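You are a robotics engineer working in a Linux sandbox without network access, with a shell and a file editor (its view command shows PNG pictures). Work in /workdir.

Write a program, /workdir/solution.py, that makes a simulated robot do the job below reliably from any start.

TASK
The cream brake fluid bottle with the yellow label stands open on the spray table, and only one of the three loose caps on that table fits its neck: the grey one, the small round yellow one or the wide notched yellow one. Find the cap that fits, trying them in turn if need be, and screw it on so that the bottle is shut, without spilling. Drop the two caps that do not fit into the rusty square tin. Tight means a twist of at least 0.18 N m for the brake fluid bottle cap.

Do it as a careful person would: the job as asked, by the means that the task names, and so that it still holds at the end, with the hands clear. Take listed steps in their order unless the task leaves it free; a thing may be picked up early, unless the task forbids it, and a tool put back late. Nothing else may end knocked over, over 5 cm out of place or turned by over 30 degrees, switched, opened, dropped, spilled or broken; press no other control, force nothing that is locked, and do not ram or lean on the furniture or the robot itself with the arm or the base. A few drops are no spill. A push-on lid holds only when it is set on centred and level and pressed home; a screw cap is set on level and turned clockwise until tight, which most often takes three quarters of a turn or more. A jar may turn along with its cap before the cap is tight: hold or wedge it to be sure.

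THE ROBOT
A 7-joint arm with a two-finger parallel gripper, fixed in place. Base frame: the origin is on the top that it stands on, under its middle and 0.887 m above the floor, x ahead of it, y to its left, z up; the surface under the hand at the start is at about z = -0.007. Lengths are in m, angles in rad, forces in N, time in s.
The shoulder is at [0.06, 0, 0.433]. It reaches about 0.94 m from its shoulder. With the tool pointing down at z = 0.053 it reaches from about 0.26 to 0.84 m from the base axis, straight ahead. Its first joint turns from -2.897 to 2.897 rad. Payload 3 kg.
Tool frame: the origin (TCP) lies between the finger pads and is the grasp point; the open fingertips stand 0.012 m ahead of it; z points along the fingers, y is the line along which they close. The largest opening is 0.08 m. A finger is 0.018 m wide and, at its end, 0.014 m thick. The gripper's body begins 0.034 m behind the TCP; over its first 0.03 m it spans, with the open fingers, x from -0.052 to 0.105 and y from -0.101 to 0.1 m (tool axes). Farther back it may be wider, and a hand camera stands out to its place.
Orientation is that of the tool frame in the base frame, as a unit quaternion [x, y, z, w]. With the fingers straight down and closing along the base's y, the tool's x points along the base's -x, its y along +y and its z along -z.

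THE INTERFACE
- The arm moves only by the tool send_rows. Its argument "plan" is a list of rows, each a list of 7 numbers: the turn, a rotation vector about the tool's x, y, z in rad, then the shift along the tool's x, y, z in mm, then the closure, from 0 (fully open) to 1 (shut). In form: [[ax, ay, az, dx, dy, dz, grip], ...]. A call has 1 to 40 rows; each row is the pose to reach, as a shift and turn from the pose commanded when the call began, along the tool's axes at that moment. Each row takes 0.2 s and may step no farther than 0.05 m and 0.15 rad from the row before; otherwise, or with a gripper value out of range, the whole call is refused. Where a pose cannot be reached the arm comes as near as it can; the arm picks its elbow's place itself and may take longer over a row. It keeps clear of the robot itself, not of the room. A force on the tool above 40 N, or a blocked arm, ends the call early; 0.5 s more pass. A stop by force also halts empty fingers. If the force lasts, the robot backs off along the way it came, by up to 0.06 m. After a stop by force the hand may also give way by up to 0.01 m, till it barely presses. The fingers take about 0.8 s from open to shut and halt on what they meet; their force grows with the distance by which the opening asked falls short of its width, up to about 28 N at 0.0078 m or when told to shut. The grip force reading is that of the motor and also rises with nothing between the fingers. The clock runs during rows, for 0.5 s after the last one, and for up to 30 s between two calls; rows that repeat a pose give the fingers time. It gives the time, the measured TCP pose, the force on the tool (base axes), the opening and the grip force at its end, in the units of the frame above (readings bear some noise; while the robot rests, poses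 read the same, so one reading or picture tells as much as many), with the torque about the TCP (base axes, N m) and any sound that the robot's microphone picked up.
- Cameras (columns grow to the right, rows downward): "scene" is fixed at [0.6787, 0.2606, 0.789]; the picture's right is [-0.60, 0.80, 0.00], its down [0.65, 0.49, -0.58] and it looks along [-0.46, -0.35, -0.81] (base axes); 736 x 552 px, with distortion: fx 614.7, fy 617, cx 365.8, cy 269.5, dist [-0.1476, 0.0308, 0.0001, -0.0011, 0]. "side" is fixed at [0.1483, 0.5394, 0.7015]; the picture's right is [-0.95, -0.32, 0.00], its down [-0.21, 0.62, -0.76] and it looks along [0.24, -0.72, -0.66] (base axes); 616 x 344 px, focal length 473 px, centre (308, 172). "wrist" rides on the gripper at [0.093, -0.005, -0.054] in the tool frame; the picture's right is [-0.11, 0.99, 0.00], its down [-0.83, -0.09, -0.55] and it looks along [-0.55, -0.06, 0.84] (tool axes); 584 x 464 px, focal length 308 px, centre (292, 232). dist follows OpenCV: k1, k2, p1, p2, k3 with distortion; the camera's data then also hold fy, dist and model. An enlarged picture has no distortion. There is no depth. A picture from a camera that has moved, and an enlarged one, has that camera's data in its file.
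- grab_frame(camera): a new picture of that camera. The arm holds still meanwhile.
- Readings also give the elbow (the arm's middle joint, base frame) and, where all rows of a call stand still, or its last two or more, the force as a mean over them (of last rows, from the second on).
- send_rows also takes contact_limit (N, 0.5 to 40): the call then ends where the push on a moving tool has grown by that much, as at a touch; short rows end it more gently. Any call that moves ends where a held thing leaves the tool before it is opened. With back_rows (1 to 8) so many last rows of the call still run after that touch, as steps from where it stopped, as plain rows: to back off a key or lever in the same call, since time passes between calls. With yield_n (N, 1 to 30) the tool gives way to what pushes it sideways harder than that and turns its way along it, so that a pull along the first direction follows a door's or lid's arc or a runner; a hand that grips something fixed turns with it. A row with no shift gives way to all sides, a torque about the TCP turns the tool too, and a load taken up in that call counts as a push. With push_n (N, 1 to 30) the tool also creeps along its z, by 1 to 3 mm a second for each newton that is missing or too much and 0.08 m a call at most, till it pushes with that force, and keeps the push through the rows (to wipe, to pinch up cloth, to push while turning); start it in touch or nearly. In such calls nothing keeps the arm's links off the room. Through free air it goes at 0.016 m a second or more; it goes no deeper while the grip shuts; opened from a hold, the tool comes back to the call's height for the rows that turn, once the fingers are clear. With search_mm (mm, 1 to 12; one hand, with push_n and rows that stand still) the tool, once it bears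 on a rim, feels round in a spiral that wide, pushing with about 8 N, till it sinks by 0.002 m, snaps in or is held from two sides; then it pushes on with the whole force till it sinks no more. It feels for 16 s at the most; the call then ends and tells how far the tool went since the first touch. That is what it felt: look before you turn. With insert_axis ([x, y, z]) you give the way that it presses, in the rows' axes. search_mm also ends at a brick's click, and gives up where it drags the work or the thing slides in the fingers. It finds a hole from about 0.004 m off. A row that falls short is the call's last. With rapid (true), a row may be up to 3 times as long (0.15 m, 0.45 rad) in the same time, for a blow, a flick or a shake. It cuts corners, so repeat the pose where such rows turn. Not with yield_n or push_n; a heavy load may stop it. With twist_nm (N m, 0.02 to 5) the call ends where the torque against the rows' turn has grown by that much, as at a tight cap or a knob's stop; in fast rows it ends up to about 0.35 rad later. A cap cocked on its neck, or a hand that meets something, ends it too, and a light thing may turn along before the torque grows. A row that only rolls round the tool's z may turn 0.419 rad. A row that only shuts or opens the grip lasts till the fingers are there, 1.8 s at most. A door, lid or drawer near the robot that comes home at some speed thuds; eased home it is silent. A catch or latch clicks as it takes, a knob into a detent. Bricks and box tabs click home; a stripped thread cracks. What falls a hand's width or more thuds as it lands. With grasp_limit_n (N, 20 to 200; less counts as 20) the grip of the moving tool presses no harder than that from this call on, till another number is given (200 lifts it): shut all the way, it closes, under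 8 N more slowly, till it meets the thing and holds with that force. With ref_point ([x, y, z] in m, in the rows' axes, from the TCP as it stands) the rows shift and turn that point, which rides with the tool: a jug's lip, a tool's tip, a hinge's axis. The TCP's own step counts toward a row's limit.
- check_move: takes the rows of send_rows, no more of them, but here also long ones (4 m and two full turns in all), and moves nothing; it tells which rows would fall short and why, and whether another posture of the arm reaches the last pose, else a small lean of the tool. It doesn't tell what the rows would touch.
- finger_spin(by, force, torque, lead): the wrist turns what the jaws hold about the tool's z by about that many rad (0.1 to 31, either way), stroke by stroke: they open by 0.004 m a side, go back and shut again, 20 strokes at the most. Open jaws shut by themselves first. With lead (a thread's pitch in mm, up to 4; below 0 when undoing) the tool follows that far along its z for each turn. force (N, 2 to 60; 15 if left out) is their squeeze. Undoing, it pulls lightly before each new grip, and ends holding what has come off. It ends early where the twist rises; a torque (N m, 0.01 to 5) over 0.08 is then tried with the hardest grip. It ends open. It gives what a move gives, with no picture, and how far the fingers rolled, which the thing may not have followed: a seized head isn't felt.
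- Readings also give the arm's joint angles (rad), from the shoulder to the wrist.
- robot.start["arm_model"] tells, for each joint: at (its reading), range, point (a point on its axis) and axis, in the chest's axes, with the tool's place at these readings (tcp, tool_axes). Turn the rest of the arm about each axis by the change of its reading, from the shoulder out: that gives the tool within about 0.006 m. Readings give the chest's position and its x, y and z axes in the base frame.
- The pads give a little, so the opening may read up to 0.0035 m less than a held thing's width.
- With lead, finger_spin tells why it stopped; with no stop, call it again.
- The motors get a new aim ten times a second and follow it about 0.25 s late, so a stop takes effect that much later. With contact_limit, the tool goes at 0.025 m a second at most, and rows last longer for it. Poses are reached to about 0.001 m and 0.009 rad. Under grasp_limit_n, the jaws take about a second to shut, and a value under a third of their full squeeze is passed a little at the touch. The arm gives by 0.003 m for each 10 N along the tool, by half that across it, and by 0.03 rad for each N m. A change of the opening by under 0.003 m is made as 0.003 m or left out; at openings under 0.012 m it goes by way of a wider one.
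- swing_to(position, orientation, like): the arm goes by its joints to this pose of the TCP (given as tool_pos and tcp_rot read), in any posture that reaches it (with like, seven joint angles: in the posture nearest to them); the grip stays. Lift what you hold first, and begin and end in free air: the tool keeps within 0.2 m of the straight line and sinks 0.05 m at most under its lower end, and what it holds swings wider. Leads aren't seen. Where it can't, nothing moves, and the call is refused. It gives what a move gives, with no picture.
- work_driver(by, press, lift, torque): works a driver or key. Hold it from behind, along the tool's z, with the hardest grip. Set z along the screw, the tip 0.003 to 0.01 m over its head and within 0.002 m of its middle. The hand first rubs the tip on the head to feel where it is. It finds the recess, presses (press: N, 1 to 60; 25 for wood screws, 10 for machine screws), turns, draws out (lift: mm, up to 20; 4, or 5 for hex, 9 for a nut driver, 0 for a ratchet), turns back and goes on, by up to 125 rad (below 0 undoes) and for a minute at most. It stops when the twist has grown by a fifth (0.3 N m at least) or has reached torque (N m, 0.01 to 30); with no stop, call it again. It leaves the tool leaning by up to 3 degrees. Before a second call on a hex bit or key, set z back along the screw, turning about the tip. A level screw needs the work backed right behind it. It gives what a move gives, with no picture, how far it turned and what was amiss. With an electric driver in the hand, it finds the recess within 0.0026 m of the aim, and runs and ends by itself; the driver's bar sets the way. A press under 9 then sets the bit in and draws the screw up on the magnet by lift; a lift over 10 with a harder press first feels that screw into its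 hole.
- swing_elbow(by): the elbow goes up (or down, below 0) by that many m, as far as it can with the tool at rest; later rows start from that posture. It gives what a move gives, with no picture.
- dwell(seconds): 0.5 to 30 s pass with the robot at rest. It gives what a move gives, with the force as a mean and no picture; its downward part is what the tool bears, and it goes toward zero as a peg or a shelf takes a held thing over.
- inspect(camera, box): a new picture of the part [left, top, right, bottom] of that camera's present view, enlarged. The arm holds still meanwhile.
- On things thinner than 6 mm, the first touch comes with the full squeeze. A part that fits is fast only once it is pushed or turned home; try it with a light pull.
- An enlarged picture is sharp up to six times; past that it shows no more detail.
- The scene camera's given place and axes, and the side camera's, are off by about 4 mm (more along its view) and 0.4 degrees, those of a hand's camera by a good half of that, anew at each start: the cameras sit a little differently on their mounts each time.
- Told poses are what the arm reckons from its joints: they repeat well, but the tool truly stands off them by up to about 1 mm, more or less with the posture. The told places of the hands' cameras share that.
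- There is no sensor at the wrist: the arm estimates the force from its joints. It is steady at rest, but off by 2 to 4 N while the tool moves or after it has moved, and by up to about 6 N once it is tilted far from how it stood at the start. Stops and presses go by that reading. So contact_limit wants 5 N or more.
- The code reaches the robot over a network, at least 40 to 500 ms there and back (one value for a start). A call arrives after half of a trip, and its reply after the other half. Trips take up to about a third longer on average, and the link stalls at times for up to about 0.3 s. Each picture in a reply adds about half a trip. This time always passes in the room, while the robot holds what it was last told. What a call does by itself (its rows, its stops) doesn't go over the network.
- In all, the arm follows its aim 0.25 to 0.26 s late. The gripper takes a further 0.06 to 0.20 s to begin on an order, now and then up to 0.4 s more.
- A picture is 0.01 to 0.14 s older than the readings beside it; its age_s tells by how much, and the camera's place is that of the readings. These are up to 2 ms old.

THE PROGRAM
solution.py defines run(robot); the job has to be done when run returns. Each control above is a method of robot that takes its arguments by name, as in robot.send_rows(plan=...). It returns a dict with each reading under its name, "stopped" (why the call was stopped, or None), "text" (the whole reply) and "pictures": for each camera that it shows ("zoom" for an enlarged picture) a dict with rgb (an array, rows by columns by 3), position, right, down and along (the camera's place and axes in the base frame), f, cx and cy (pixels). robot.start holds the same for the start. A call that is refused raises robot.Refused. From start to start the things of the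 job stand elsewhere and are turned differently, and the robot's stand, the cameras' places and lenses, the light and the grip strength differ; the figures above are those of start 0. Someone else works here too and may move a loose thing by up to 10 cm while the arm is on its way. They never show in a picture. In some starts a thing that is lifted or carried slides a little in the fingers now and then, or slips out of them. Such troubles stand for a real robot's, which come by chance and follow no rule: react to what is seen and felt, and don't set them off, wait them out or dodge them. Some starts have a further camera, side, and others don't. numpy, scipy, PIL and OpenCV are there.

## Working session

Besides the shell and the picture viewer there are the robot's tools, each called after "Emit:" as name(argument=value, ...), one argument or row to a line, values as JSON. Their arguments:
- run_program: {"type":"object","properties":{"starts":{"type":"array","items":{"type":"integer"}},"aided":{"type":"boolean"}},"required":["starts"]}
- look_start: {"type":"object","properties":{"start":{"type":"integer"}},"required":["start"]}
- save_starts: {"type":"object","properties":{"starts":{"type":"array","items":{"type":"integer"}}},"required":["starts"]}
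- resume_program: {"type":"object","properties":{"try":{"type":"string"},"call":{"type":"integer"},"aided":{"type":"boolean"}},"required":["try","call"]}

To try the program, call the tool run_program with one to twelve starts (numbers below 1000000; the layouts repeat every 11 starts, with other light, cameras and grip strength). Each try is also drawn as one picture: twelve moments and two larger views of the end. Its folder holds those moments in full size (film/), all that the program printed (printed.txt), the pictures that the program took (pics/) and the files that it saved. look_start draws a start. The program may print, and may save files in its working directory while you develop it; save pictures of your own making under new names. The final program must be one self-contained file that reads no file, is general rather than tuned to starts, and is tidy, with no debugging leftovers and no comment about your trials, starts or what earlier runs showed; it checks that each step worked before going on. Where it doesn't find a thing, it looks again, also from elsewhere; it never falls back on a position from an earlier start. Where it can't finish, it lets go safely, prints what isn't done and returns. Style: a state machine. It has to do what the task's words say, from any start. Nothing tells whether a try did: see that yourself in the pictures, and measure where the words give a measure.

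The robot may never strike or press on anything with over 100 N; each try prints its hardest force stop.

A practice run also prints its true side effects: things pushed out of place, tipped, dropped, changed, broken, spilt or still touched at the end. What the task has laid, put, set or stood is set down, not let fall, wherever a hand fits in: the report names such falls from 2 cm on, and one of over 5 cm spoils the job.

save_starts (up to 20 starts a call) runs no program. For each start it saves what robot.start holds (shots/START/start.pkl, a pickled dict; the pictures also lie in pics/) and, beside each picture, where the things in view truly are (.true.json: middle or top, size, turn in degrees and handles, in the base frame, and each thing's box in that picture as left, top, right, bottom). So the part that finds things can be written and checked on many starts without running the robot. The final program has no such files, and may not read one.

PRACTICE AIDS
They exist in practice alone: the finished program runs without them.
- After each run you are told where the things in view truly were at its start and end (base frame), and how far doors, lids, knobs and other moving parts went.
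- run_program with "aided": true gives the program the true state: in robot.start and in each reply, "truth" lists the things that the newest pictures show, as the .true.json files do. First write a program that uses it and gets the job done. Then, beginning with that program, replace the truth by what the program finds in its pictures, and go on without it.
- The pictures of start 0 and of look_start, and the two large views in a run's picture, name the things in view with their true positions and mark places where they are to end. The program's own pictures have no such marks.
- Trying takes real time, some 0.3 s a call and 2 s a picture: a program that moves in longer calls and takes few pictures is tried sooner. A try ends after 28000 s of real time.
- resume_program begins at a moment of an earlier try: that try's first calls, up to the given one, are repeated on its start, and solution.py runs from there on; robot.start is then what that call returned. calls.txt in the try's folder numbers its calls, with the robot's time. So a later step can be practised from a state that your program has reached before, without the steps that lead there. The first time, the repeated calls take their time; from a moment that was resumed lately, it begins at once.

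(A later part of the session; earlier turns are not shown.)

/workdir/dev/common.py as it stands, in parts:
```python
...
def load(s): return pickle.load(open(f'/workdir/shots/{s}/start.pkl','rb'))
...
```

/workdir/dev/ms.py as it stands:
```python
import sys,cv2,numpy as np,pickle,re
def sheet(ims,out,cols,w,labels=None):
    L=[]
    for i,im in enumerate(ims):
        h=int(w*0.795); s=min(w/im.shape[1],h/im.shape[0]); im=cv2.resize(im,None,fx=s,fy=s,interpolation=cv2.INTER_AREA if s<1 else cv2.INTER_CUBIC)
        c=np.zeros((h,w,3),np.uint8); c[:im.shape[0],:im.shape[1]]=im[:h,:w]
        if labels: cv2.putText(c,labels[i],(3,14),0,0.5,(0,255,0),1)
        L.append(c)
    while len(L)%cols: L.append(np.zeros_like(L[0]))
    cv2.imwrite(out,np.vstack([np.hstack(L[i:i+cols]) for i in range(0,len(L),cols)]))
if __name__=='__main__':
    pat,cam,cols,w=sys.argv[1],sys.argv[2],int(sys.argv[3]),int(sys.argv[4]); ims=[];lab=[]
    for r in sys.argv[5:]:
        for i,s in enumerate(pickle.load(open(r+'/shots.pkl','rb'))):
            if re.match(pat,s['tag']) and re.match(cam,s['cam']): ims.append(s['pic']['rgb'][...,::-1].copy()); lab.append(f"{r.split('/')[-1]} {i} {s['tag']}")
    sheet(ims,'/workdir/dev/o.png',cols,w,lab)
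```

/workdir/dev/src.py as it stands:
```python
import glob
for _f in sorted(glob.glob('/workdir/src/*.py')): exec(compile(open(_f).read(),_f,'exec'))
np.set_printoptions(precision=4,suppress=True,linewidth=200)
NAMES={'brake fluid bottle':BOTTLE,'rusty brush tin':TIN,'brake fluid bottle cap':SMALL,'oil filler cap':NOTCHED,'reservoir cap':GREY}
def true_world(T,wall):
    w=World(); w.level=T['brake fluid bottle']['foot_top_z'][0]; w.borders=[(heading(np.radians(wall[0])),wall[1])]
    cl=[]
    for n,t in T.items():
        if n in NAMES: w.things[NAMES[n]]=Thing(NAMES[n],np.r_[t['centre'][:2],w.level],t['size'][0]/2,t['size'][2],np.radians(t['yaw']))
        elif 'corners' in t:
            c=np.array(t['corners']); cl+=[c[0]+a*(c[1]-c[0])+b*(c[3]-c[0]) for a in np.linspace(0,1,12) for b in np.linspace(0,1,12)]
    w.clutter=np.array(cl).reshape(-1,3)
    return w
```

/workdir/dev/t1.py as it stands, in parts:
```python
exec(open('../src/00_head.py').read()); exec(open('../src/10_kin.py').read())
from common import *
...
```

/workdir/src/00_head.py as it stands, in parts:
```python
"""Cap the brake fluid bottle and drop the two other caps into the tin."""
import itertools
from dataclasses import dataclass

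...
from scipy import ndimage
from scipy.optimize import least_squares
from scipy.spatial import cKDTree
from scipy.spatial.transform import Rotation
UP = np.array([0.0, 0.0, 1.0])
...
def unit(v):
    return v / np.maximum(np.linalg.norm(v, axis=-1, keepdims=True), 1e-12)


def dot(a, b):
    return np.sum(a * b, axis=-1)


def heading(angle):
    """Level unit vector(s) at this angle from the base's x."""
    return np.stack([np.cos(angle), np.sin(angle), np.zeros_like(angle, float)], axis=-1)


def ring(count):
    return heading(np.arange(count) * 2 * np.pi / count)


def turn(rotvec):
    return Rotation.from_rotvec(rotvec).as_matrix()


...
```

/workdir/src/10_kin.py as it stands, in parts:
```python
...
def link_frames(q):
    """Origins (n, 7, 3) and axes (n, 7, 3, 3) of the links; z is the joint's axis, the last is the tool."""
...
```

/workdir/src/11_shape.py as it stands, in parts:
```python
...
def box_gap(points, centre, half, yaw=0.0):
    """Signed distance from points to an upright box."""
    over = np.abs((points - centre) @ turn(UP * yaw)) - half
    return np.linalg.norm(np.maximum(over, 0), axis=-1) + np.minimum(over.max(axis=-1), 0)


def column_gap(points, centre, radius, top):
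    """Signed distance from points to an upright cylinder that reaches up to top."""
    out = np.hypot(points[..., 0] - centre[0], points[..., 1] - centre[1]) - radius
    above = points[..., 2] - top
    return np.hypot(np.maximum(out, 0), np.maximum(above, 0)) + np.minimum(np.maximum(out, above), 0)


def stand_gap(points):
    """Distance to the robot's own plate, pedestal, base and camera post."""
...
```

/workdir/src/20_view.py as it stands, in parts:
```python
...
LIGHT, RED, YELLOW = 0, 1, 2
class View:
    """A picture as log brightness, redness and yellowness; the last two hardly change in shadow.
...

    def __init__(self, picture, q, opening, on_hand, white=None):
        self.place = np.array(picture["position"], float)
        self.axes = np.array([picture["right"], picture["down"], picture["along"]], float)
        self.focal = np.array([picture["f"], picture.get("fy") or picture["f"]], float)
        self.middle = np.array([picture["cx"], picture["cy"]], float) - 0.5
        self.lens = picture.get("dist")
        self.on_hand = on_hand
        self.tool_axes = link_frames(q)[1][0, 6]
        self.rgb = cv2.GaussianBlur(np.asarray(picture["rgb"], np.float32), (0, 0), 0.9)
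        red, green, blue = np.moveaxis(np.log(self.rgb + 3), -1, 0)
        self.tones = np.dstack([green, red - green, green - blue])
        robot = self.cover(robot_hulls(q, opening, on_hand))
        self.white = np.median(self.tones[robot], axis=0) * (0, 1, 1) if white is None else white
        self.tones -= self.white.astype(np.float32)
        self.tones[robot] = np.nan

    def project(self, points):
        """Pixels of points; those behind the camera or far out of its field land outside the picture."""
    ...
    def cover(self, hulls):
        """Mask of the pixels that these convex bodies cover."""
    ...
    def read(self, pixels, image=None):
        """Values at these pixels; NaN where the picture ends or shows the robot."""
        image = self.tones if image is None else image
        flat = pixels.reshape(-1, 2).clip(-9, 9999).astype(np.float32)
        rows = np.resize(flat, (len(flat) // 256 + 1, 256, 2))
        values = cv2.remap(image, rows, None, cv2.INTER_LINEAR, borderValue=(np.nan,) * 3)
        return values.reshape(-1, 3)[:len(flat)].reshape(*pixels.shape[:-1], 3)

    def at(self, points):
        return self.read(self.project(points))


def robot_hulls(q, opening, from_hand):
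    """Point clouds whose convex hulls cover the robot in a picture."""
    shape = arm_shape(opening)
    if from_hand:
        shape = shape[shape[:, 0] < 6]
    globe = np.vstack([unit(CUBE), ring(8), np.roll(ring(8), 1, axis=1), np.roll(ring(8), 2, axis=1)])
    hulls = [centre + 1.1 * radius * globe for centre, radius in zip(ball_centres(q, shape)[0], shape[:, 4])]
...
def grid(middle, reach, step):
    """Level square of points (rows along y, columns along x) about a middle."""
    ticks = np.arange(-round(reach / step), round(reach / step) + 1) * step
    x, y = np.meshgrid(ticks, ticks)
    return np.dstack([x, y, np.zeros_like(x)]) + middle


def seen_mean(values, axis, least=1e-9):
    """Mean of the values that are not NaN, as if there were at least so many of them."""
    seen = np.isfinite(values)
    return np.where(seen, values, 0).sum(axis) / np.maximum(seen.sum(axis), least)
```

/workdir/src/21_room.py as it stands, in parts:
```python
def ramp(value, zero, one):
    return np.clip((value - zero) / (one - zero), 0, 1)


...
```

```bash
cd /workdir && cat > src/15_things.py <<'E'


# ---------------------------------------------------------------- the things of the job

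BOTTLE, TIN = "bottle", "tin"
SMALL, NOTCHED, GREY = CAPS = ("small yellow cap", "notched yellow cap", "grey cap")
ROUGH_SIZE = {TIN: (0.062, 0.125), BOTTLE: (0.013, 0.145),      # half width and height, a first guess for the fits
              SMALL: (0.017, 0.014), NOTCHED: (0.025, 0.020), GREY: (0.026, 0.014)}
BELLY = 2.5                                                     # a bottle's radius is that of its mouth


@dataclass
class Thing:
    kind: str
    foot: np.ndarray
    radius: float
    height: float
    yaw: float = 0.0

    @property
    def top(self):
        return self.foot + self.height * UP

    def gap(self, points):
        if self.kind == TIN:
            return box_gap(points, self.foot, (self.radius, self.radius, self.height), self.yaw)
        if self.kind == BOTTLE:
            return np.minimum(column_gap(points, self.foot, BELLY * self.radius, self.foot[2] + 0.78 * self.height),
                              column_gap(points, self.foot, 1.7 * self.radius, self.top[2] + 0.003))
        return column_gap(points, self.foot, self.radius, self.top[2])

    def hull(self, spare):
        rim = np.sqrt(2) * heading(self.yaw + np.pi * np.arange(0.25, 2, 0.5)) if self.kind == TIN else ring(16)
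        tiers = ((0, BELLY), (0.68, BELLY), (1.02, 1.3)) if self.kind == BOTTLE else ((0, 1), (1, 1))
        return np.vstack([self.foot + up * self.height * UP + (wide * self.radius + spare) * rim for up, wide in tiers])

    def outline(self, eye, count):
        """Points on the thing's outline (a bottle's mouth) as seen from eye, and their level outward normals."""
        normals = spokes = ring(count)
        if self.kind == TIN:
            normals = heading(self.yaw + np.arange(count) * 4 // count * np.pi / 2)
            spokes = normals + np.tile(np.linspace(-0.75, 0.75, count // 4), 4)[:, None] * np.cross(UP, normals)
        far_side = ((eye - self.foot) @ normals.T < self.radius) | (self.kind == BOTTLE)
        return self.foot[..., None, :] + self.radius * spokes + far_side[..., None] * self.height * UP, normals
E
cat > dev/data.py <<'E'
from src import *
import pickle,glob,time,sys
from ms import sheet
def shots(run):
    S=pickle.load(open(run+'/shots.pkl','rb')); wh={}
    for s in S:
        c='wrist' if s['cam']=='zoom' else s['cam']
        if c not in wh: wh[c]=View(s['pic'],np.array(s['q']),s['opening'],c=='wrist').white
        s['white']=wh[c]
    return S
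def mk(s): return View(s['pic'],np.array(s['q']),s['opening'],s['cam'] in('wrist','zoom'),s['white'])
def tt(T):
    return {NAMES[n]:Thing(NAMES[n],np.r_[t['centre'][:2],t['foot_top_z'][0]],ROUGH_SIZE[NAMES[n]][0],t['size'][2],np.radians(t['yaw'])) for n,t in T.items() if n in NAMES}
OLD=[f'/workdir/runs/021_start{i}' for i in (12,14,15,16,17,19,21)]+['/workdir/runs/017_start0','/workdir/runs/017_start7']
def survey(run):
    S=shots(run); last=max(i for i,s in enumerate(S[:16]) if s['tag'].lower()=='survey')
    return [mk(s) for s in S[:last+1]],tt(S[last]['T']),S[last]['T']
E
cat > dev/p1.py <<'E'
from data import *
for run in OLD:
    try: V,T,_=survey(run)
    except Exception as e: print(run,e); continue
    print(run[-7:])
    for k,d in ((GREY,.006),(TIN,.012),(BOTTLE,.005)):
        out=[]
        for v in V[3:]:
            p,n=T[k].outline(v.place,24); i,o=v.at(p-d*n),v.at(p+d*n)
            ok=np.isfinite(i+o).all(1)
            if ok.sum()>10: out.append('%s(%.2f %.2f %.2f|%.2f %.2f)'%('w' if v.on_hand else 'f',*np.median((o-i)[ok],0),*np.mean(i[ok],0)[1:]))
        print('  ',k[:4],' '.join(out))
E
cd dev && python3 p1.py
```

```text
start12
   grey w(0.09 0.11 0.07|-0.00 0.01) w(0.04 0.12 0.09|-0.01 -0.00) f(0.21 0.06 0.06|0.04 0.01) f(0.18 0.07 0.03|0.03 0.06)
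   tin w(-0.02 -0.03 -0.01|0.10 0.02) f(0.18 -0.01 0.06|0.08 -0.02) f(0.61 0.03 0.11|0.06 -0.05)
   bott w(0.77 0.04 0.05|0.01 0.04) w(0.68 0.03 0.01|0.02 0.08) f(-0.03 0.01 -0.00|0.05 0.09) f(0.13 0.04 -0.01|0.04 0.14)
start14
   grey w(-0.06 0.06 0.05|0.00 -0.03) w(-0.01 0.06 0.06|0.01 -0.03) w(0.03 0.08 0.06|0.01 -0.03) f(0.03 0.04 0.03|0.03 -0.01) f(-0.01 0.04 0.05|0.03 -0.03)
   tin w(0.15 -0.04 0.00|0.14 0.07) w(1.13 -0.07 0.07|0.16 0.09) f(0.27 -0.07 -0.01|0.19 0.08) f(0.99 -0.06 0.05|0.17 0.08)
   bott w(0.71 0.03 0.06|0.03 0.06) w(0.55 0.03 0.03|0.03 0.04) f(-0.02 0.04 0.01|0.06 0.05) f(0.35 0.04 0.03|0.04 0.07)
start15
   grey w(0.39 0.06 0.10|0.03 -0.01) w(0.02 0.06 0.07|0.03 -0.02) w(0.03 0.06 0.06|0.03 -0.01) f(0.01 0.04 0.03|0.02 -0.01) f(0.11 0.04 0.04|0.04 -0.02)
   tin w(0.36 -0.08 -0.07|0.21 0.17) w(0.80 -0.04 -0.02|0.14 0.07) w(0.23 -0.07 -0.02|0.17 0.11) f(0.50 -0.04 -0.03|0.14 0.08) f(0.54 -0.11 -0.02|0.16 0.05)
   bott w(0.41 0.06 0.21|0.05 0.11) w(0.70 0.01 0.10|0.03 0.04) w(0.55 0.07 0.01|0.05 0.08) f(0.14 0.04 0.00|0.01 0.08) f(0.38 0.04 0.01|0.04 0.07)
start16
   grey w(0.10 0.10 0.06|0.00 -0.03) w(0.01 0.04 0.03|0.08 0.03) f(0.15 0.02 0.02|0.09 0.06)
   tin w(0.98 -0.00 0.05|0.09 0.03) w(0.21 -0.06 -0.08|0.16 0.12) f(0.44 -0.06 -0.06|0.16 0.13) f(0.71 -0.02 -0.01|0.13 0.08)
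   bott w(0.70 0.01 0.05|0.02 0.04) w(0.02 0.01 0.01|0.03 0.07) f(0.09 0.01 -0.01|0.08 0.21)
start17
   grey w(0.08 0.09 0.03|0.02 -0.03) w(0.06 0.07 0.03|0.02 -0.04) f(0.11 0.03 0.02|0.04 -0.02) f(0.14 0.07 0.02|0.03 -0.01)
   tin w(0.73 0.03 0.07|0.12 0.03) w(0.52 -0.09 -0.01|0.18 0.07) f(0.40 -0.01 0.06|0.12 0.05) f(0.56 -0.01 0.02|0.13 0.03)
   bott w(0.35 0.04 0.03|0.02 0.05) f(0.03 0.00 -0.00|0.03 0.08) f(-0.03 0.06 -0.00|0.05 0.04)
start19
   grey w(0.05 0.06 0.03|-0.00 0.00) w(-0.01 0.05 0.01|-0.00 -0.01) f(0.08 0.05 0.05|0.02 -0.03) f(0.03 0.06 0.02|0.01 -0.02)
   tin w(0.40 -0.06 0.03|0.16 0.08) w(0.75 -0.00 0.10|0.13 0.05) w(0.32 -0.07 0.03|0.13 0.04) f(0.78 -0.04 0.06|0.13 0.04) f(1.06 -0.02 0.07|0.13 0.02)
   bott w(0.47 0.05 0.03|-0.00 0.08) w(0.68 0.04 0.02|0.00 0.09) f(-0.19 0.04 -0.04|0.02 0.10) f(0.36 0.02 -0.01|0.04 0.10)
start21
   grey w(-0.06 0.16 0.09|-0.00 -0.03) f(0.10 0.10 0.04|0.03 0.04) f(0.22 0.13 0.06|0.01 0.00)
   tin w(1.11 -0.09 0.05|0.19 0.06) w(0.84 -0.06 0.04|0.16 0.05) f(0.77 -0.11 -0.00|0.20 0.14) f(1.17 -0.04 0.06|0.12 0.04)
   bott w(0.41 0.07 0.03|0.04 0.04) w(0.77 0.00 0.07|0.04 0.03) f(-0.01 0.03 0.01|0.05 0.11) f(0.35 0.05 0.00|0.03 0.10)
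_start0
   grey w(0.21 0.11 0.07|-0.01 -0.01) f(0.18 0.11 0.10|-0.01 -0.01) f(0.23 0.10 0.09|-0.00 -0.00)
   tin w(0.29 -0.05 0.02|0.15 0.06) f(0.48 -0.03 0.07|0.11 0.04) f(0.46 -0.06 0.00|0.14 0.07)
   bott w(0.06 0.05 0.02|0.02 0.05) f(0.57 0.03 0.05|0.03 0.06) f(0.30 0.05 0.25|0.03 0.12)
_start7
   grey f(0.31 0.09 0.08|0.02 0.01) f(0.23 0.06 0.04|0.04 0.04)
   tin w(0.67 -0.13 0.00|0.23 0.09) f(0.73 -0.13 0.07|0.22 0.06) f(0.70 -0.13 0.00|0.22 0.10)
   bott f(-0.05 -0.01 -0.04|0.02 0.08) f(0.17 -0.00 -0.02|0.01 0.08)
```

```bash
cd /workdir/dev && cat > p2.py <<'E'
from data import *
ims=[]
for run,idx in ((OLD[0],(4,5,6)),(OLD[5],(5,))):
  V,T,_=survey(run)
  for k in idx:
    v=V[k]; t=np.nan_to_num(v.tones)
    ims.append(cv2.cvtColor(np.clip((t[...,0]-3.3)*120,0,255).astype(np.uint8),cv2.COLOR_GRAY2BGR))
    t=cv2.GaussianBlur(t,(0,0),1)
    ims.append(cv2.applyColorMap(np.clip((t[...,1]+0.05)*700,0,255).astype(np.uint8),cv2.COLORMAP_TURBO))
    ims.append(cv2.applyColorMap(np.clip((t[...,2]+0.1)*700,0,255).astype(np.uint8),cv2.COLORMAP_TURBO))
sheet(ims,'o.png',3,560)
E
python3 p2.py
```

```text
(no output)
```

View /workdir/dev/o.png

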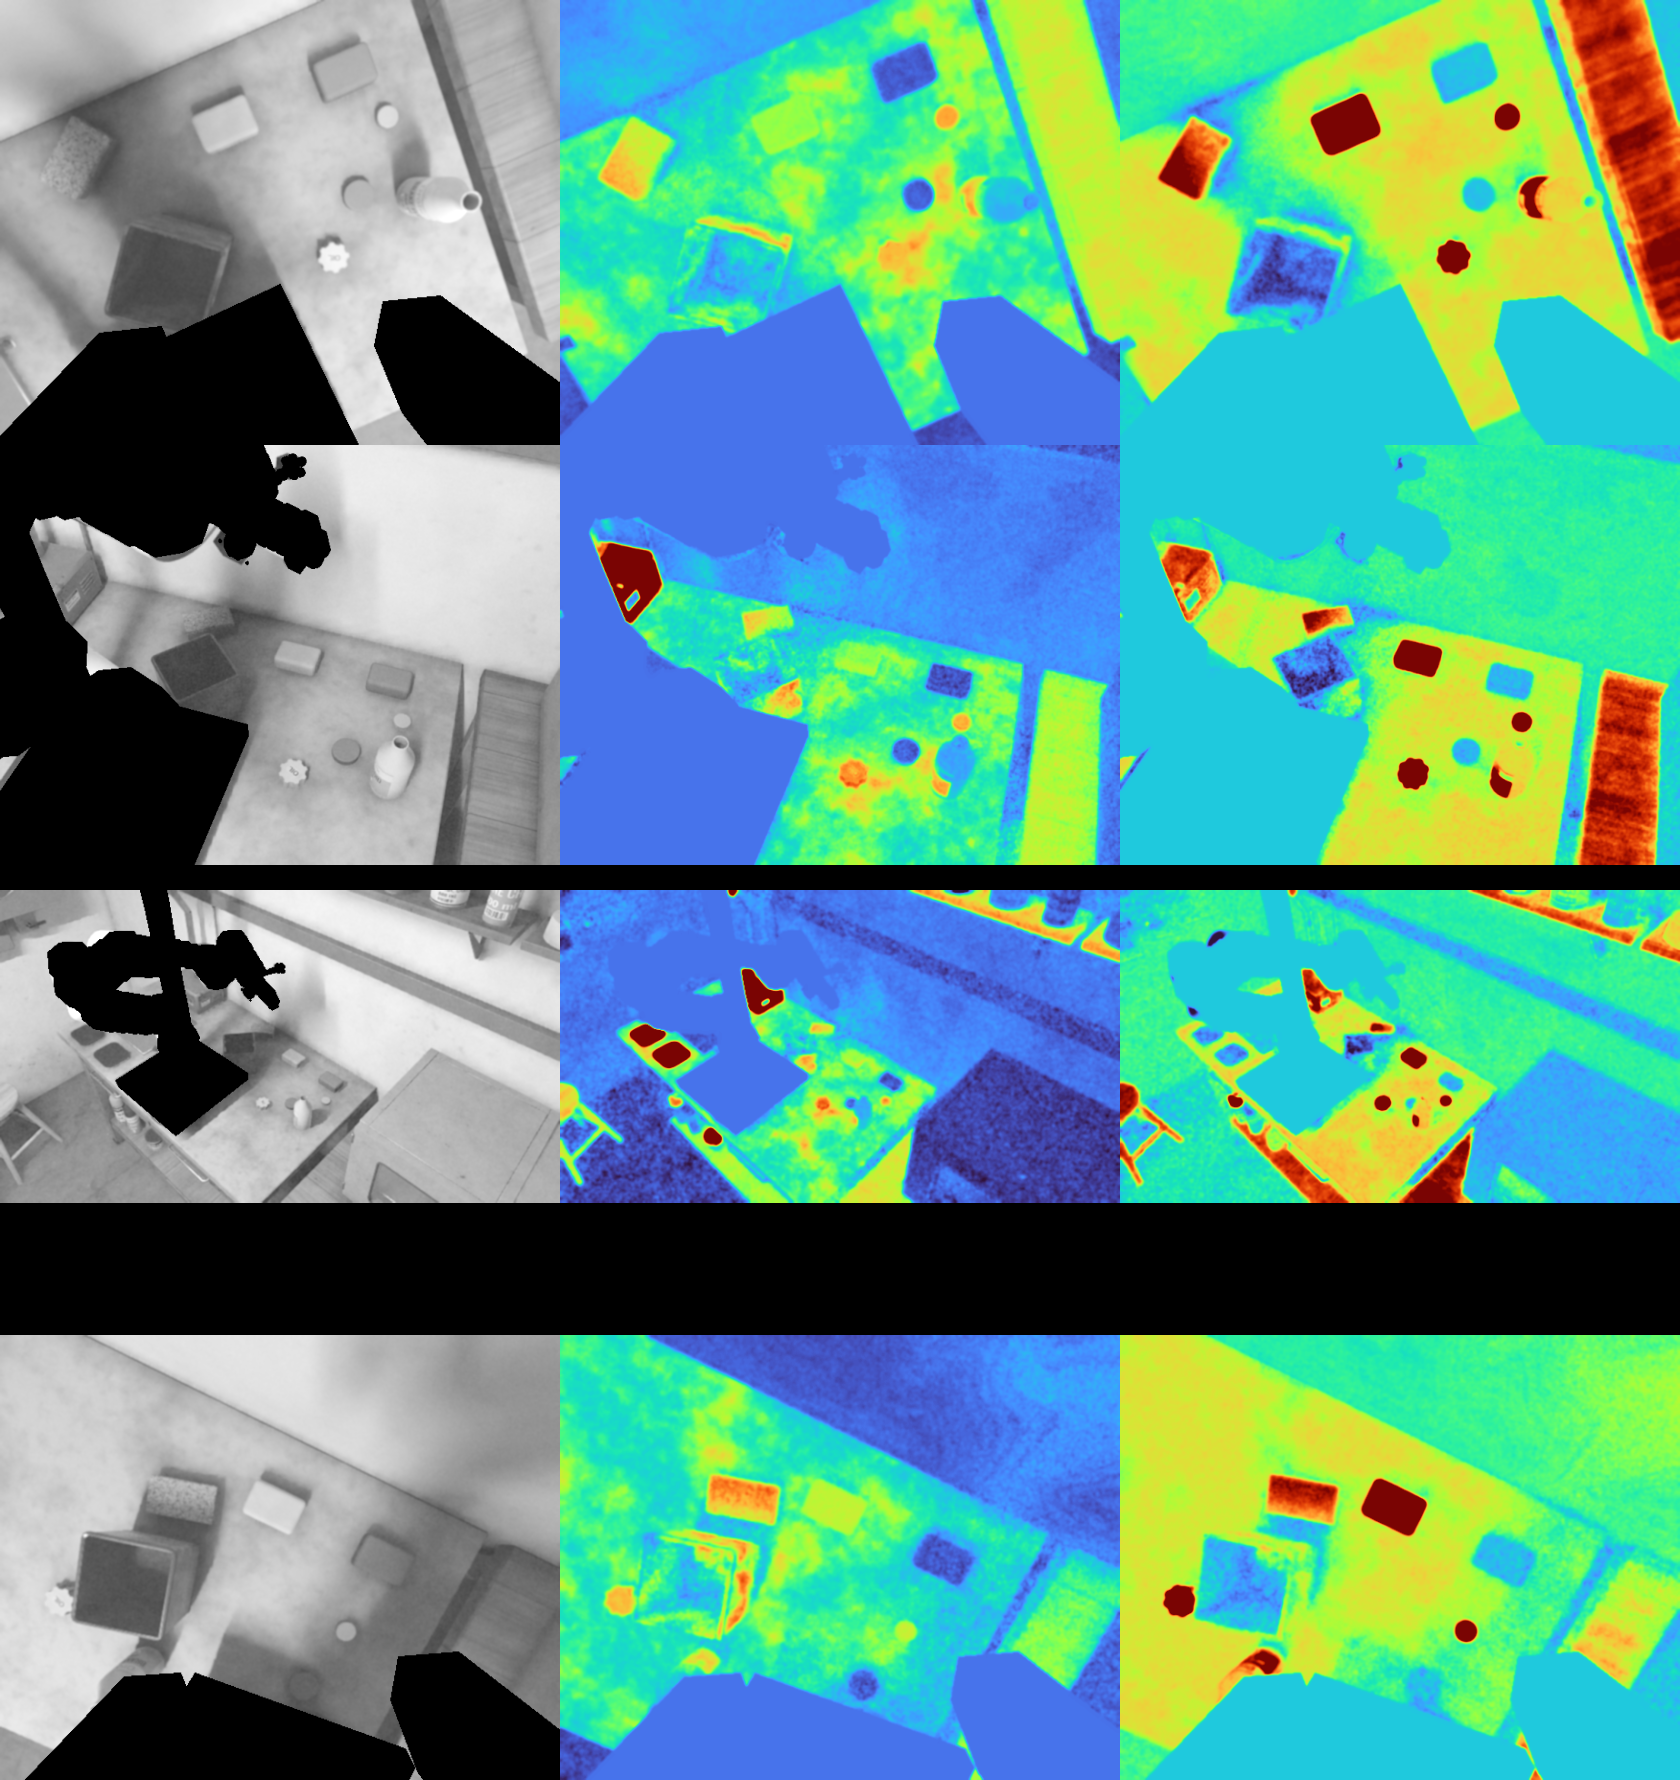

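```bash
cd /workdir && python3 - <<'E'
import re
s=open('src/15_things.py').read()
s=s.replace("TIN: (0.062, 0.125)","TIN: (0.058, 0.125)")
s=s.replace("BELLY = 2.5                                                     # a bottle's radius is that of its mouth","BELLY, TIN_WALL = 2.5, 0.004                                    # a vessel's half width is that of its mouth")
s=s.replace("box_gap(points, self.foot, (self.radius, self.radius, self.height), self.yaw)","box_gap(points, self.foot, (self.radius + TIN_WALL, self.radius + TIN_WALL, self.height), self.yaw)")
s=s.replace("(a bottle's mouth)","(a vessel's mouth)").replace("| (self.kind == BOTTLE)","| (self.kind not in CAPS)")
open('src/15_things.py','w').write(s)
E
cat > src/22_find.py <<'E'


def likeness(kind, inner, outer):
    """From -1 to 1: how well the tones just inside and outside an outline suit this kind of thing."""
    light, red, yellow = np.moveaxis(outer - inner, -1, 0)
    if kind == GREY:
        fit = ramp(red + 0.5 * yellow, 0.0, 0.08) * ramp(np.abs(inner[..., RED]), 0.12, 0.06)
    elif kind in CAPS:
        fit = ramp(-yellow, 0.05, 0.25) * ramp(-yellow / np.maximum(inner[..., YELLOW], 0.01), 0.2, 0.5)
    else:
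        fit = ramp(light, -0.05, 0.25 if kind == TIN else 0.35)
    return 2 * fit - 1


def chances(views, kind, feet, step, yaw=0.0):
    """For a grid of places, how well the pictures bear out that such a thing stands there."""
    thing = Thing(kind, feet, *ROUGH_SIZE[kind], yaw)
    margin = {TIN: 0.01, BOTTLE: 0.004}.get(kind, 0.006)
    total, weight = 0.0, 0.7
    for view in views:
        points, normals = thing.outline(view.place, 16)
        votes = likeness(kind, view.at(points - margin * normals), view.at(points + margin * normals))
        seen = np.isfinite(votes).mean(axis=-1)
        leeway = (0.004 if view.on_hand else 0.008) + (0 if kind in CAPS else 0.004)
        trust = 1.0 if view.on_hand else 0.6
        total = total + trust * ndimage.maximum_filter(seen_mean(votes, -1) * seen, 2 * round(leeway / step) + 1)
        weight = weight + trust * seen
    return ndimage.uniform_filter(total / weight, 3)
E
cat > dev/p3.py <<'E'
from data import *
def peaks(V,k,T,lev=-0.005):
    step=0.008 if k==TIN else 0.004
    feet=grid(np.array([0.06,0,lev]),0.68,step)[:,int(0.35/step):]
    M=np.max([chances(V,k,feet,step,y) for y in (np.radians(np.arange(0,90,15)) if k==TIN else [0])],axis=0)
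    d=np.linalg.norm(feet[...,:2]-T[k].foot[:2],axis=-1)
    near=d<(0.1 if k==TIN else 0.04)
    a=np.unravel_index(np.argmax(np.where(near,M,-9)),M.shape); b=np.unravel_index(np.argmax(np.where(near,-9,M)),M.shape)
    return '%s %.2f(%2.0f) /%5.2f(%5.2f %5.2f)'%(k[:4],M[a],1000*d[a],M[b],*feet[b][:2])
def one(run):
    V,T,_=survey(run); t=time.time(); out=[]
    for k in ROUGH_SIZE:
        out.append(peaks(V,k,T))
        for v in V: v.tones[v.cover([T[k].hull(0.006)])]=np.nan
    return run[-7:]+' '+' | '.join(out)+' %.0fs'%(time.time()-t)
if __name__=='__main__':
    from multiprocessing import Pool
    for l in Pool(2).imap(one,sys.argv[1:] or OLD[:7]): print(l)
E
cd dev && OMP_NUM_THREADS=1 python3 p3.py
```

```text
start12 tin 0.61( 7) / 0.45(-0.23 -0.51) | bott 0.43( 4) / 0.60(-0.03  0.29) | smal 0.89( 2) / 0.46(-0.19 -0.16) | notc 0.86( 2) / 0.35(-0.20 -0.16) | grey 0.89( 5) / 0.30(-0.00 -0.09) 12s
start14 tin 0.76(10) / 0.52( 0.00  0.20) | bott 0.59( 1) / 0.58( 0.16  0.37) | smal 0.89( 4) / 0.24( 0.31  0.20) | notc 0.91( 5) / 0.00( 0.74  0.68) | grey 0.74( 3) / 0.22(-0.16 -0.26) 13s
start15 tin 0.76( 2) / 0.28(-0.01  0.20) | bott 0.50( 4) / 0.47( 0.22  0.47) | smal 0.90( 3) / 0.34( 0.23  0.32) | notc 0.86( 3) / 0.07( 0.50  0.23) | grey 0.74( 5) / 0.31(-0.14 -0.21) 12s
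start16 tin 0.66( 6) / 0.49( 0.10  0.19) | bott 0.50( 4) / 0.44( 0.51  0.63) | smal 0.90( 4) / 0.20( 0.48  0.26) | notc 0.86( 4) / 0.12( 0.48 -0.16) | grey 0.76( 2) / 0.27(-0.11 -0.36) 10s
start17 tin 0.75( 5) / 0.54( 0.56  0.52) | bott 0.31( 4) / 0.88( 0.49  0.02) | smal 0.89( 8) / 0.33( 0.36  0.07) | notc 0.77( 3) / 0.24( 0.32 -0.25) | grey 0.82( 5) / 0.20( 0.55 -0.07) 10s
start19 tin 0.71( 7) / 0.47(-0.08  0.20) | bott 0.45( 1) / 0.44( 0.10 -0.14) | smal 0.82( 5) / 0.40(-0.14 -0.29) | notc 0.85( 2) / 0.09(-0.13 -0.30) | grey 0.60( 2) / 0.47(-0.09 -0.29) 12smultiprocessing.pool.RemoteTraceback: 
"""
Traceback (most recent call last):
  File "/workdir/dev/p3.py", line 13, in one
    out.append(peaks(V,k,T))
               ~~~~~^^^^^^^
  File "/workdir/dev/p3.py", line 6, in peaks
    d=np.linalg.norm(feet[...,:2]-T[k].foot[:2],axis=-1)
                                  ~^^^
KeyError: 'small yellow cap'
"""

The above exception was the direct cause of the following exception:

Traceback (most recent call last):
  File "/workdir/dev/p3.py", line 18, in <module>
    for l in Pool(2).imap(one,sys.argv[1:] or OLD[:7]): print(l)
             ~~~~~~~~~~~~^^^^^^^^^^^^^^^^^^^^^^^^^^^^^
KeyError: 'small yellow cap'
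```

```bash
cd /workdir && python3 - <<'E'
s=open('src/20_view.py').read()
old=s[s.index("    def __init__(self, picture, q, opening, on_hand"):s.index("        self.rgb = cv2.Gauss")]
new='''    def __init__(self, camera, picture, q, opening, white=None, mount=None):
        """mount is the shift and turn, in the tool's axes, by which the hand's camera is known to sit off."""
        self.camera, self.on_hand = camera, camera == "wrist"
        self.holder = link_frames(q)[1][0, 6] if self.on_hand else np.eye(3)
        shift, spin = np.zeros((2, 3)) if mount is None else mount.reshape(2, 3) @ self.holder.T
        self.doubts = np.repeat((0.004, 0.007), 3) * (0.02 if mount is not None else 0.6 if self.on_hand else 1.0)
        self.place = np.array(picture["position"], float) + shift
        self.axes = np.array([picture["right"], picture["down"], picture["along"]], float) @ turn(spin).T
        self.focal = np.array([picture["f"], picture.get("fy") or picture["f"]], float)
        self.middle = np.array([picture["cx"], picture["cy"]], float) - 0.5
        self.lens = picture.get("dist")
'''
s=s.replace(old,new).replace("robot_hulls(q, opening, on_hand))","robot_hulls(q, opening, self.on_hand))")
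s=s.replace('''    def at(self, points):
        return self.read(self.project(points))
''','''    def at(self, points):
        return self.read(self.project(points))

    def without(self, things):
        """A copy in which these things are blanked out."""
        other = copy.copy(self)
        hidden = self.cover([thing.hull(0.003 if thing.kind in CAPS else 0.007) for thing in things])
        other.tones = np.where(hidden[..., None], np.float32("nan"), self.tones)
        return other
''')
open('src/20_view.py','w').write(s)
s=open('src/00_head.py').read().replace("import itertools\n","import copy\nimport itertools\n").replace("from scipy.optimize import least_squares\n","")
open('src/00_head.py','w').write(s)
s=open('dev/data.py').read()
s=s.replace("View(s['pic'],np.array(s['q']),s['opening'],c=='wrist')","View(c,s['pic'],np.array(s['q']),s['opening'])")
s=s.replace("def mk(s): return View(s['pic'],np.array(s['q']),s['opening'],s['cam'] in('wrist','zoom'),s['white'])","def mk(s,mount=None):\n    c='wrist' if s['cam']=='zoom' else s['cam']\n    return View(c,s['pic'],np.array(s['q']),s['opening'],s['white'],mount if c=='wrist' else None)")
s=s.replace("tt(S[last]['T']),S[last]['T']","tt({**S[min(len(S)-1,last+17)]['T'],**S[last]['T']}),S[last]['T']")
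open('dev/data.py','w').write(s)
E
cat > src/22_find.py <<'E'


def table_share(views, points):
    """From 0 to 1: how far the pictures show the table's own warm tone at these points."""
    tones = np.array([view.at(points) for view in views])
    red, yellow = tones[..., RED], tones[..., YELLOW]
    return seen_mean(ramp(red, 0.015, 0.045) * ramp(red, 0.35, 0.25) * ramp(yellow, 0.26, 0.2), 0, 1)


# ---------------------------------------------------------------- finding things by their outlines

def contrast(kind):
    """The mix of tones that rises outward across the outline of this kind of thing."""
    return np.array((0, 1, 0.5) if kind == GREY else (0, 0, -1) if kind in CAPS else (1, 0, 0), np.float32)


def votes(view, kind, points, normals, margin):
    """From -1 to 1 for each point of an outline: how well the tones to both sides suit this kind of thing."""
    inner, outer = view.at(points - margin * normals), view.at(points + margin * normals)
    rise = (outer - inner) @ contrast(kind)
    if kind == GREY:
        suits = ramp(rise, 0.0, 0.08) * ramp(np.abs(inner[..., RED]), 0.12, 0.06)
    elif kind in CAPS:
        suits = ramp(rise, 0.04, 0.2) * ramp(rise / np.maximum(inner[..., YELLOW], 0.01), 0.2, 0.5)
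    else:
        suits = ramp(rise, -0.03, 0.25)
    return 2 * suits - 1


def candidates(views, kind, middle, reach):
    """The likeliest places for a thing on the table within reach of a middle."""
    step, margin = {TIN: (0.008, 0.01), BOTTLE: (0.004, 0.004)}.get(kind, (0.004, 0.006))
    feet = grid(middle, reach, step)
    free = ndimage.uniform_filter(table_share(views, feet), round(0.3 / step)) > 0.15
    free &= stand_gap(feet + min(ROUGH_SIZE[kind][1], 0.08) * UP) > ROUGH_SIZE[kind][0] / 2
    free &= np.linalg.norm(feet - middle, axis=-1) < reach
    yaws = np.radians(np.arange(0, 90, 15 if kind == TIN else 90))
    total, weight = np.zeros((2, len(yaws), *free.shape))
    for view, (layer, yaw) in itertools.product(views, enumerate(yaws)):
        points, normals = Thing(kind, feet[free], *ROUGH_SIZE[kind], yaw).outline(view.place, 16)
        cast = votes(view, kind, points, normals, margin)
        if kind == BOTTLE:      # its cream shoulder is, like the grey cap, less red than the table
            cast = np.hstack([cast, 0.4 + 0.6 * votes(view, GREY, points + 0.02 * normals - 0.045 * UP, normals, 0.012)])
        maps = np.zeros((2, *free.shape))
        maps[:, free] = np.nan_to_num(cast).mean(axis=1), np.isfinite(cast).mean(axis=1)
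        leeway = 2 * round(0.004 * (1 + (not view.on_hand) + (kind not in CAPS)) / step) + 1
        maps = ndimage.maximum_filter(maps, (1, leeway, leeway)) * (1.0 if view.on_hand else 0.6)
        total[layer] += maps[0]
        weight[layer] += maps[1]
    chance = np.where(free, ndimage.uniform_filter(total / (weight + 0.7), (1, 3, 3)), -1)
    found = []
    while len(found) < 3 and chance.max() > max([0.1] + [0.6 * c for c, _ in found]):
        layer, row, column = np.unravel_index(chance.argmax(), chance.shape)
        found.append((chance.max(), Thing(kind, feet[row, column], *ROUGH_SIZE[kind], yaws[layer])))
        chance[:, np.linalg.norm(feet - feet[row, column], axis=-1) < 8 * step] = -1
    return found


def sight(view, thing, reach):
    """Seek a thing's outline within reach of where it should be.

    Gives its mean vote, with 0 for what is hidden, and the edge found for each of its points, or NaN.
    """
    points, normals = thing.outline(view.place, 96)
    margin = min(0.3 * thing.radius, 0.008)
    shifts = grid(np.zeros(3), reach, margin / 3)
    cast = np.dstack([votes(view, thing.kind, points[::2] + shifts[..., None, :], normals[::2], part * margin)
                      for part in (0.3, 0.6, 1)])
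    scores = np.nan_to_num(cast).mean(axis=-1)
    best = np.unravel_index(ndimage.gaussian_filter(scores, 0.6).argmax(), scores.shape)
    offsets = np.linspace(-margin, margin, 81)
    lines = (points + shifts[best])[:, None] + offsets[:, None] * normals[:, None]
    profiles = view.at(lines) @ contrast(thing.kind)
    slopes = ndimage.gaussian_filter(profiles, (1.5, 6) if thing.kind == GREY else (0.6, 2.5), order=(0, 1),
                                     mode=("wrap", "nearest"), truncate=2.5)
    steepest = np.nan_to_num(slopes * (1 - 0.5 * (offsets / margin) ** 2), nan=-1).argmax(axis=1)
    clear = np.isfinite(slopes[:, 20:-20]).all(axis=1)
    return scores[best], np.where(clear[:, None], lines[np.arange(len(lines)), steepest], np.nan)


def adjust(guess, thing, sightings, doubts):
    """Robust least squares: bring a thing's outline onto the edges seen, letting the cameras sit off a little.

    doubts tell how far the foot's x, y, z, the radius, the height and the yaw may lie from the guess.
    Gives the thing, for each camera by how much it sits off, and for each sighting the share of edges that agree.
    """
    cameras = {view.camera: view.doubts for view, _ in sightings}
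    spread = np.concatenate([doubts, *cameras.values()])
    rows, misses = [], []
    for view, edges in sightings:
        points, normals = thing.outline(view.place, len(edges))
        across = unit(np.cross(edges - view.place, np.cross(UP, normals)))
        across /= 0.0001 + 0.6 * np.linalg.norm(thing.top - view.place) / view.focal[0] + 0.001 * (thing.kind == NOTCHED)
        own = np.c_[across, dot(across, normals), across[:, 2] * (points[:, 2] > thing.foot[2]),
                    dot(across, np.cross(UP, points - thing.foot))]
        mount = np.c_[-across @ view.holder, np.cross(across, points - view.place) @ view.holder]
        rows.append(np.hstack([own] + [mount * (camera == view.camera) for camera in cameras]) * spread)
        misses.append(dot(across, edges - points) + own @ (thing.measures - guess.measures))
    shown = np.isfinite(misses)
    rows, misses = np.array(rows)[shown], np.array(misses)[shown]
    change = np.zeros(len(spread))
    for scale in np.geomspace(30, 1, 12):
        weights = 0.1 / (1 + ((misses - rows @ change) / scale) ** 2)
        change = np.linalg.solve(rows.T * weights @ rows + np.eye(len(spread)), rows.T * weights @ misses)
    agree = np.zeros(shown.shape)
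    agree[shown] = np.abs(misses - rows @ change) < 2
    measures, *mounts = (change * spread).reshape(-1, 6)
    measures += guess.measures
    return Thing(thing.kind, measures[:3], *measures[3:]), dict(zip(cameras, mounts)), agree.mean(axis=1), change


def measure(views, guess, reach, doubt_z=0.006, doubt_size=0.05):
    """Fit a thing to the pictures. Gives how sure that is, the thing, and by how much the hand's camera sits off."""
    doubts = (0.03, 0.03, doubt_z, doubt_size * guess.radius, doubt_size * guess.height, 0.2)
    thing, mounts, sure = guess, {}, 0.0
    for _ in range(2):
        found = [(view, *sight(view, thing, reach * (1 if view.on_hand else 1.5))) for view in views]
        found = [(view, score, edges) for view, score, edges in found if score > 0.1]
        if not found:
            return 0.0, guess, None
        thing, mounts, agree, change = adjust(guess, thing, [(view, edges) for view, _, edges in found], doubts)
        sure = sum(share * score for share, (_, score, _) in zip(agree, found))
    measure.info=(np.round([s for _,s,_ in found],2),agree.round(2),np.linalg.norm(change))
    return sure, thing, mounts.get("wrist")
E
python3 - <<'E'
s=open('/workdir/src/15_things.py').read()
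s=s.replace('''    def gap(self''','''    @property
    def measures(self):
        return np.r_[self.foot, self.radius, self.height, self.yaw]

    def gap(self''')
open('/workdir/src/15_things.py','w').write(s)
E
cat > dev/p3.py <<'E'
from data import *
def one(run):
    V,T,_=survey(run); t=time.time(); out=[run[-7:]]
    for k in ROUGH_SIZE:
        C=candidates(V,k,np.array([0.06,0,-0.005]),0.7); line='  '+k[:4]
        for c,g in C:
            s,th,m=measure(V,g,0.012); e=(th.measures-T[k].measures); e[5]=((e[5]+np.pi/4)%(np.pi/2)-np.pi/4)*0.0573*(k==TIN); e[4]+=e[2]
            line+=' | %.2f s%.2f n%.1f '%(c,s,measure.info[2])+(str((1000*e).round(1)) if np.hypot(*e[:2])<0.03 else 'X%s'%th.foot[:2].round(2))
        out.append(line)
        V=[v.without([T[k]]) for v in V]
    return '\n'.join(out)+' %.0fs'%(time.time()-t)
if __name__=='__main__':
    from multiprocessing import Pool
    for l in Pool(2).imap(one,sys.argv[1:] or OLD[:7]): print(l)
E
cd dev && OMP_NUM_THREADS=1 python3 p3.py
```

```text
start12
  tin | 0.63 s1.30 n0.8 X[-0.31 -0.07] | 0.58 s0.86 n0.5 X[-0.49 -0.06] | 0.57 s2.45 n1.9 [-5.3 -0.1  0.1  3.6  3.4 -0.5]
  bott | 0.49 s5.18 n4.1 [-1.5 -0.2 -0.1 -2.4  4.   0. ] | 0.38 s0.69 n1.0 X[ 0.02 -0.2 ] | 0.36 s0.11 n0.6 X[-0.03 -0.19]
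  smal | 0.87 s4.90 n2.3 [-2.  -0.1  5.6 -0.4  5.3 -0. ]
  notc | 0.86 s5.52 n1.8 [-0.9  1.9  2.7 -0.9  2.4  0. ]
  grey | 0.86 s4.72 n2.3 [-0.9  0.4  4.7 -0.7  4.3 -0. ] 9s
start14
  tin | 0.71 s2.88 n3.3 [ 0.6 -1.6 -0.5  2.2  2.3  2. ]
  bott | 0.65 s5.30 n4.0 [ 0.9 -0.7 -2.4 -2.3 -1.5 -0. ]
  smal | 0.85 s3.88 n2.2 [ 0.5 -1.6  0.5 -0.7  0.  -0. ]
  notc | 0.87 s6.19 n2.5 [ 1.5  1.5  0.9 -1.8  0.1  0. ]
  grey | 0.73 s3.79 n1.7 [ 0.7 -0.5 -1.2 -0.3 -1.4 -0. ] 9s
start15
  tin | 0.74 s4.76 n2.4 [ 0.8  0.8 -0.8  2.5 -2.7  0.1]
  bott | 0.60 s6.17 n4.1 [-1.1 -1.6 -0.5 -2.5 -2.7 -0. ]
  smal | 0.89 s5.79 n1.7 [ 0.1 -0.5 -0.5 -0.9 -1.1  0. ]
  notc | 0.86 s5.85 n2.2 [ 0.6  0.9  0.2 -1.9 -0.8 -0. ]
  grey | 0.67 s2.26 n1.6 [ 0.  -0.7 -1.6 -0.8 -2.   0. ] 7s
start16
  tin | 0.64 s3.34 n1.5 [-0.9 -0.4  3.8  1.1  3.5 -0.1]
  bott | 0.54 s4.11 n3.7 [-0.9 -0.1  3.6 -2.3  3.   0. ]
  smal | 0.85 s4.21 n1.8 [ 0.2  0.2  5.5 -0.9  5.   0. ]
  notc | 0.86 s5.45 n1.6 [ 0.8 -0.8  5.  -1.4  4.6 -0. ]
  grey | 0.64 s1.34 n1.2 [ 0.4 -1.1  4.8 -0.7  4.8 -0. ] 8s
start17
  tin | 0.73 s4.26 n2.7 [-3.9 -0.1  4.9  2.1  8.1 -0.1]
  bott | 0.43 s4.30 n4.1 [-0.1  0.3  1.6 -2.5  1.   0. ]
  smal | 0.79 s2.77 n2.4 [ 1.2 -1.2  3.4 -1.2  2.8  0. ]
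  notc | 0.80 s4.85 n2.2 [-0.4  1.8  5.7 -1.5  5.1  0. ]
  grey | 0.80 s3.66 n1.8 [-1.2  1.1  3.2 -0.9  2.7  0. ] 8s
start19
  tin | 0.68 s4.38 n1.8 [-1.9  0.3  1.7  2.6  2.5 -0.8]
  bott | 0.39 s5.20 n4.0 [-0.2  0.9  0.1 -2.5 -1.1  0. ] | 0.24 s0.09 n0.3 X[ 0.01 -0.15]
  smal | 0.83 s3.16 n1.0 [-0.8 -0.1 -0.6 -0.2 -0.8 -0. ]
  notc | 0.86 s5.42 n1.7 [ 0.3  0.1  0.2 -1.6 -0.4  0. ]
  grey | 0.55 s1.02 n1.1 [ 1.1  0.2 -0.9 -0.4 -1.  -0. ] | 0.40 s0.27 n0.3 X[-0.1  -0.29] 9s
start21
  tin | 0.78 s4.35 n1.9 [ 0.2  3.9 -0.   3.3 -0.1 -0.8]
  bott | 0.48 s4.89 n3.6 [ 0.3  1.2 -0.7 -2.2 -1.6 -0. ] | 0.30 s1.66 n1.5 X[-0.12  0.56]
  smal | 0.82 s2.81 n1.5 [-0.7  0.6  1.8 -0.9  1.4  0. ]
  notc | 0.86 s5.25 n1.7 [-0.1  0.5  1.7 -1.5  1.1 -0. ]
  grey | 0.83 s4.83 n1.8 [-0.2 -0.2  2.3 -1.6  1.7 -0. ] 8s
```

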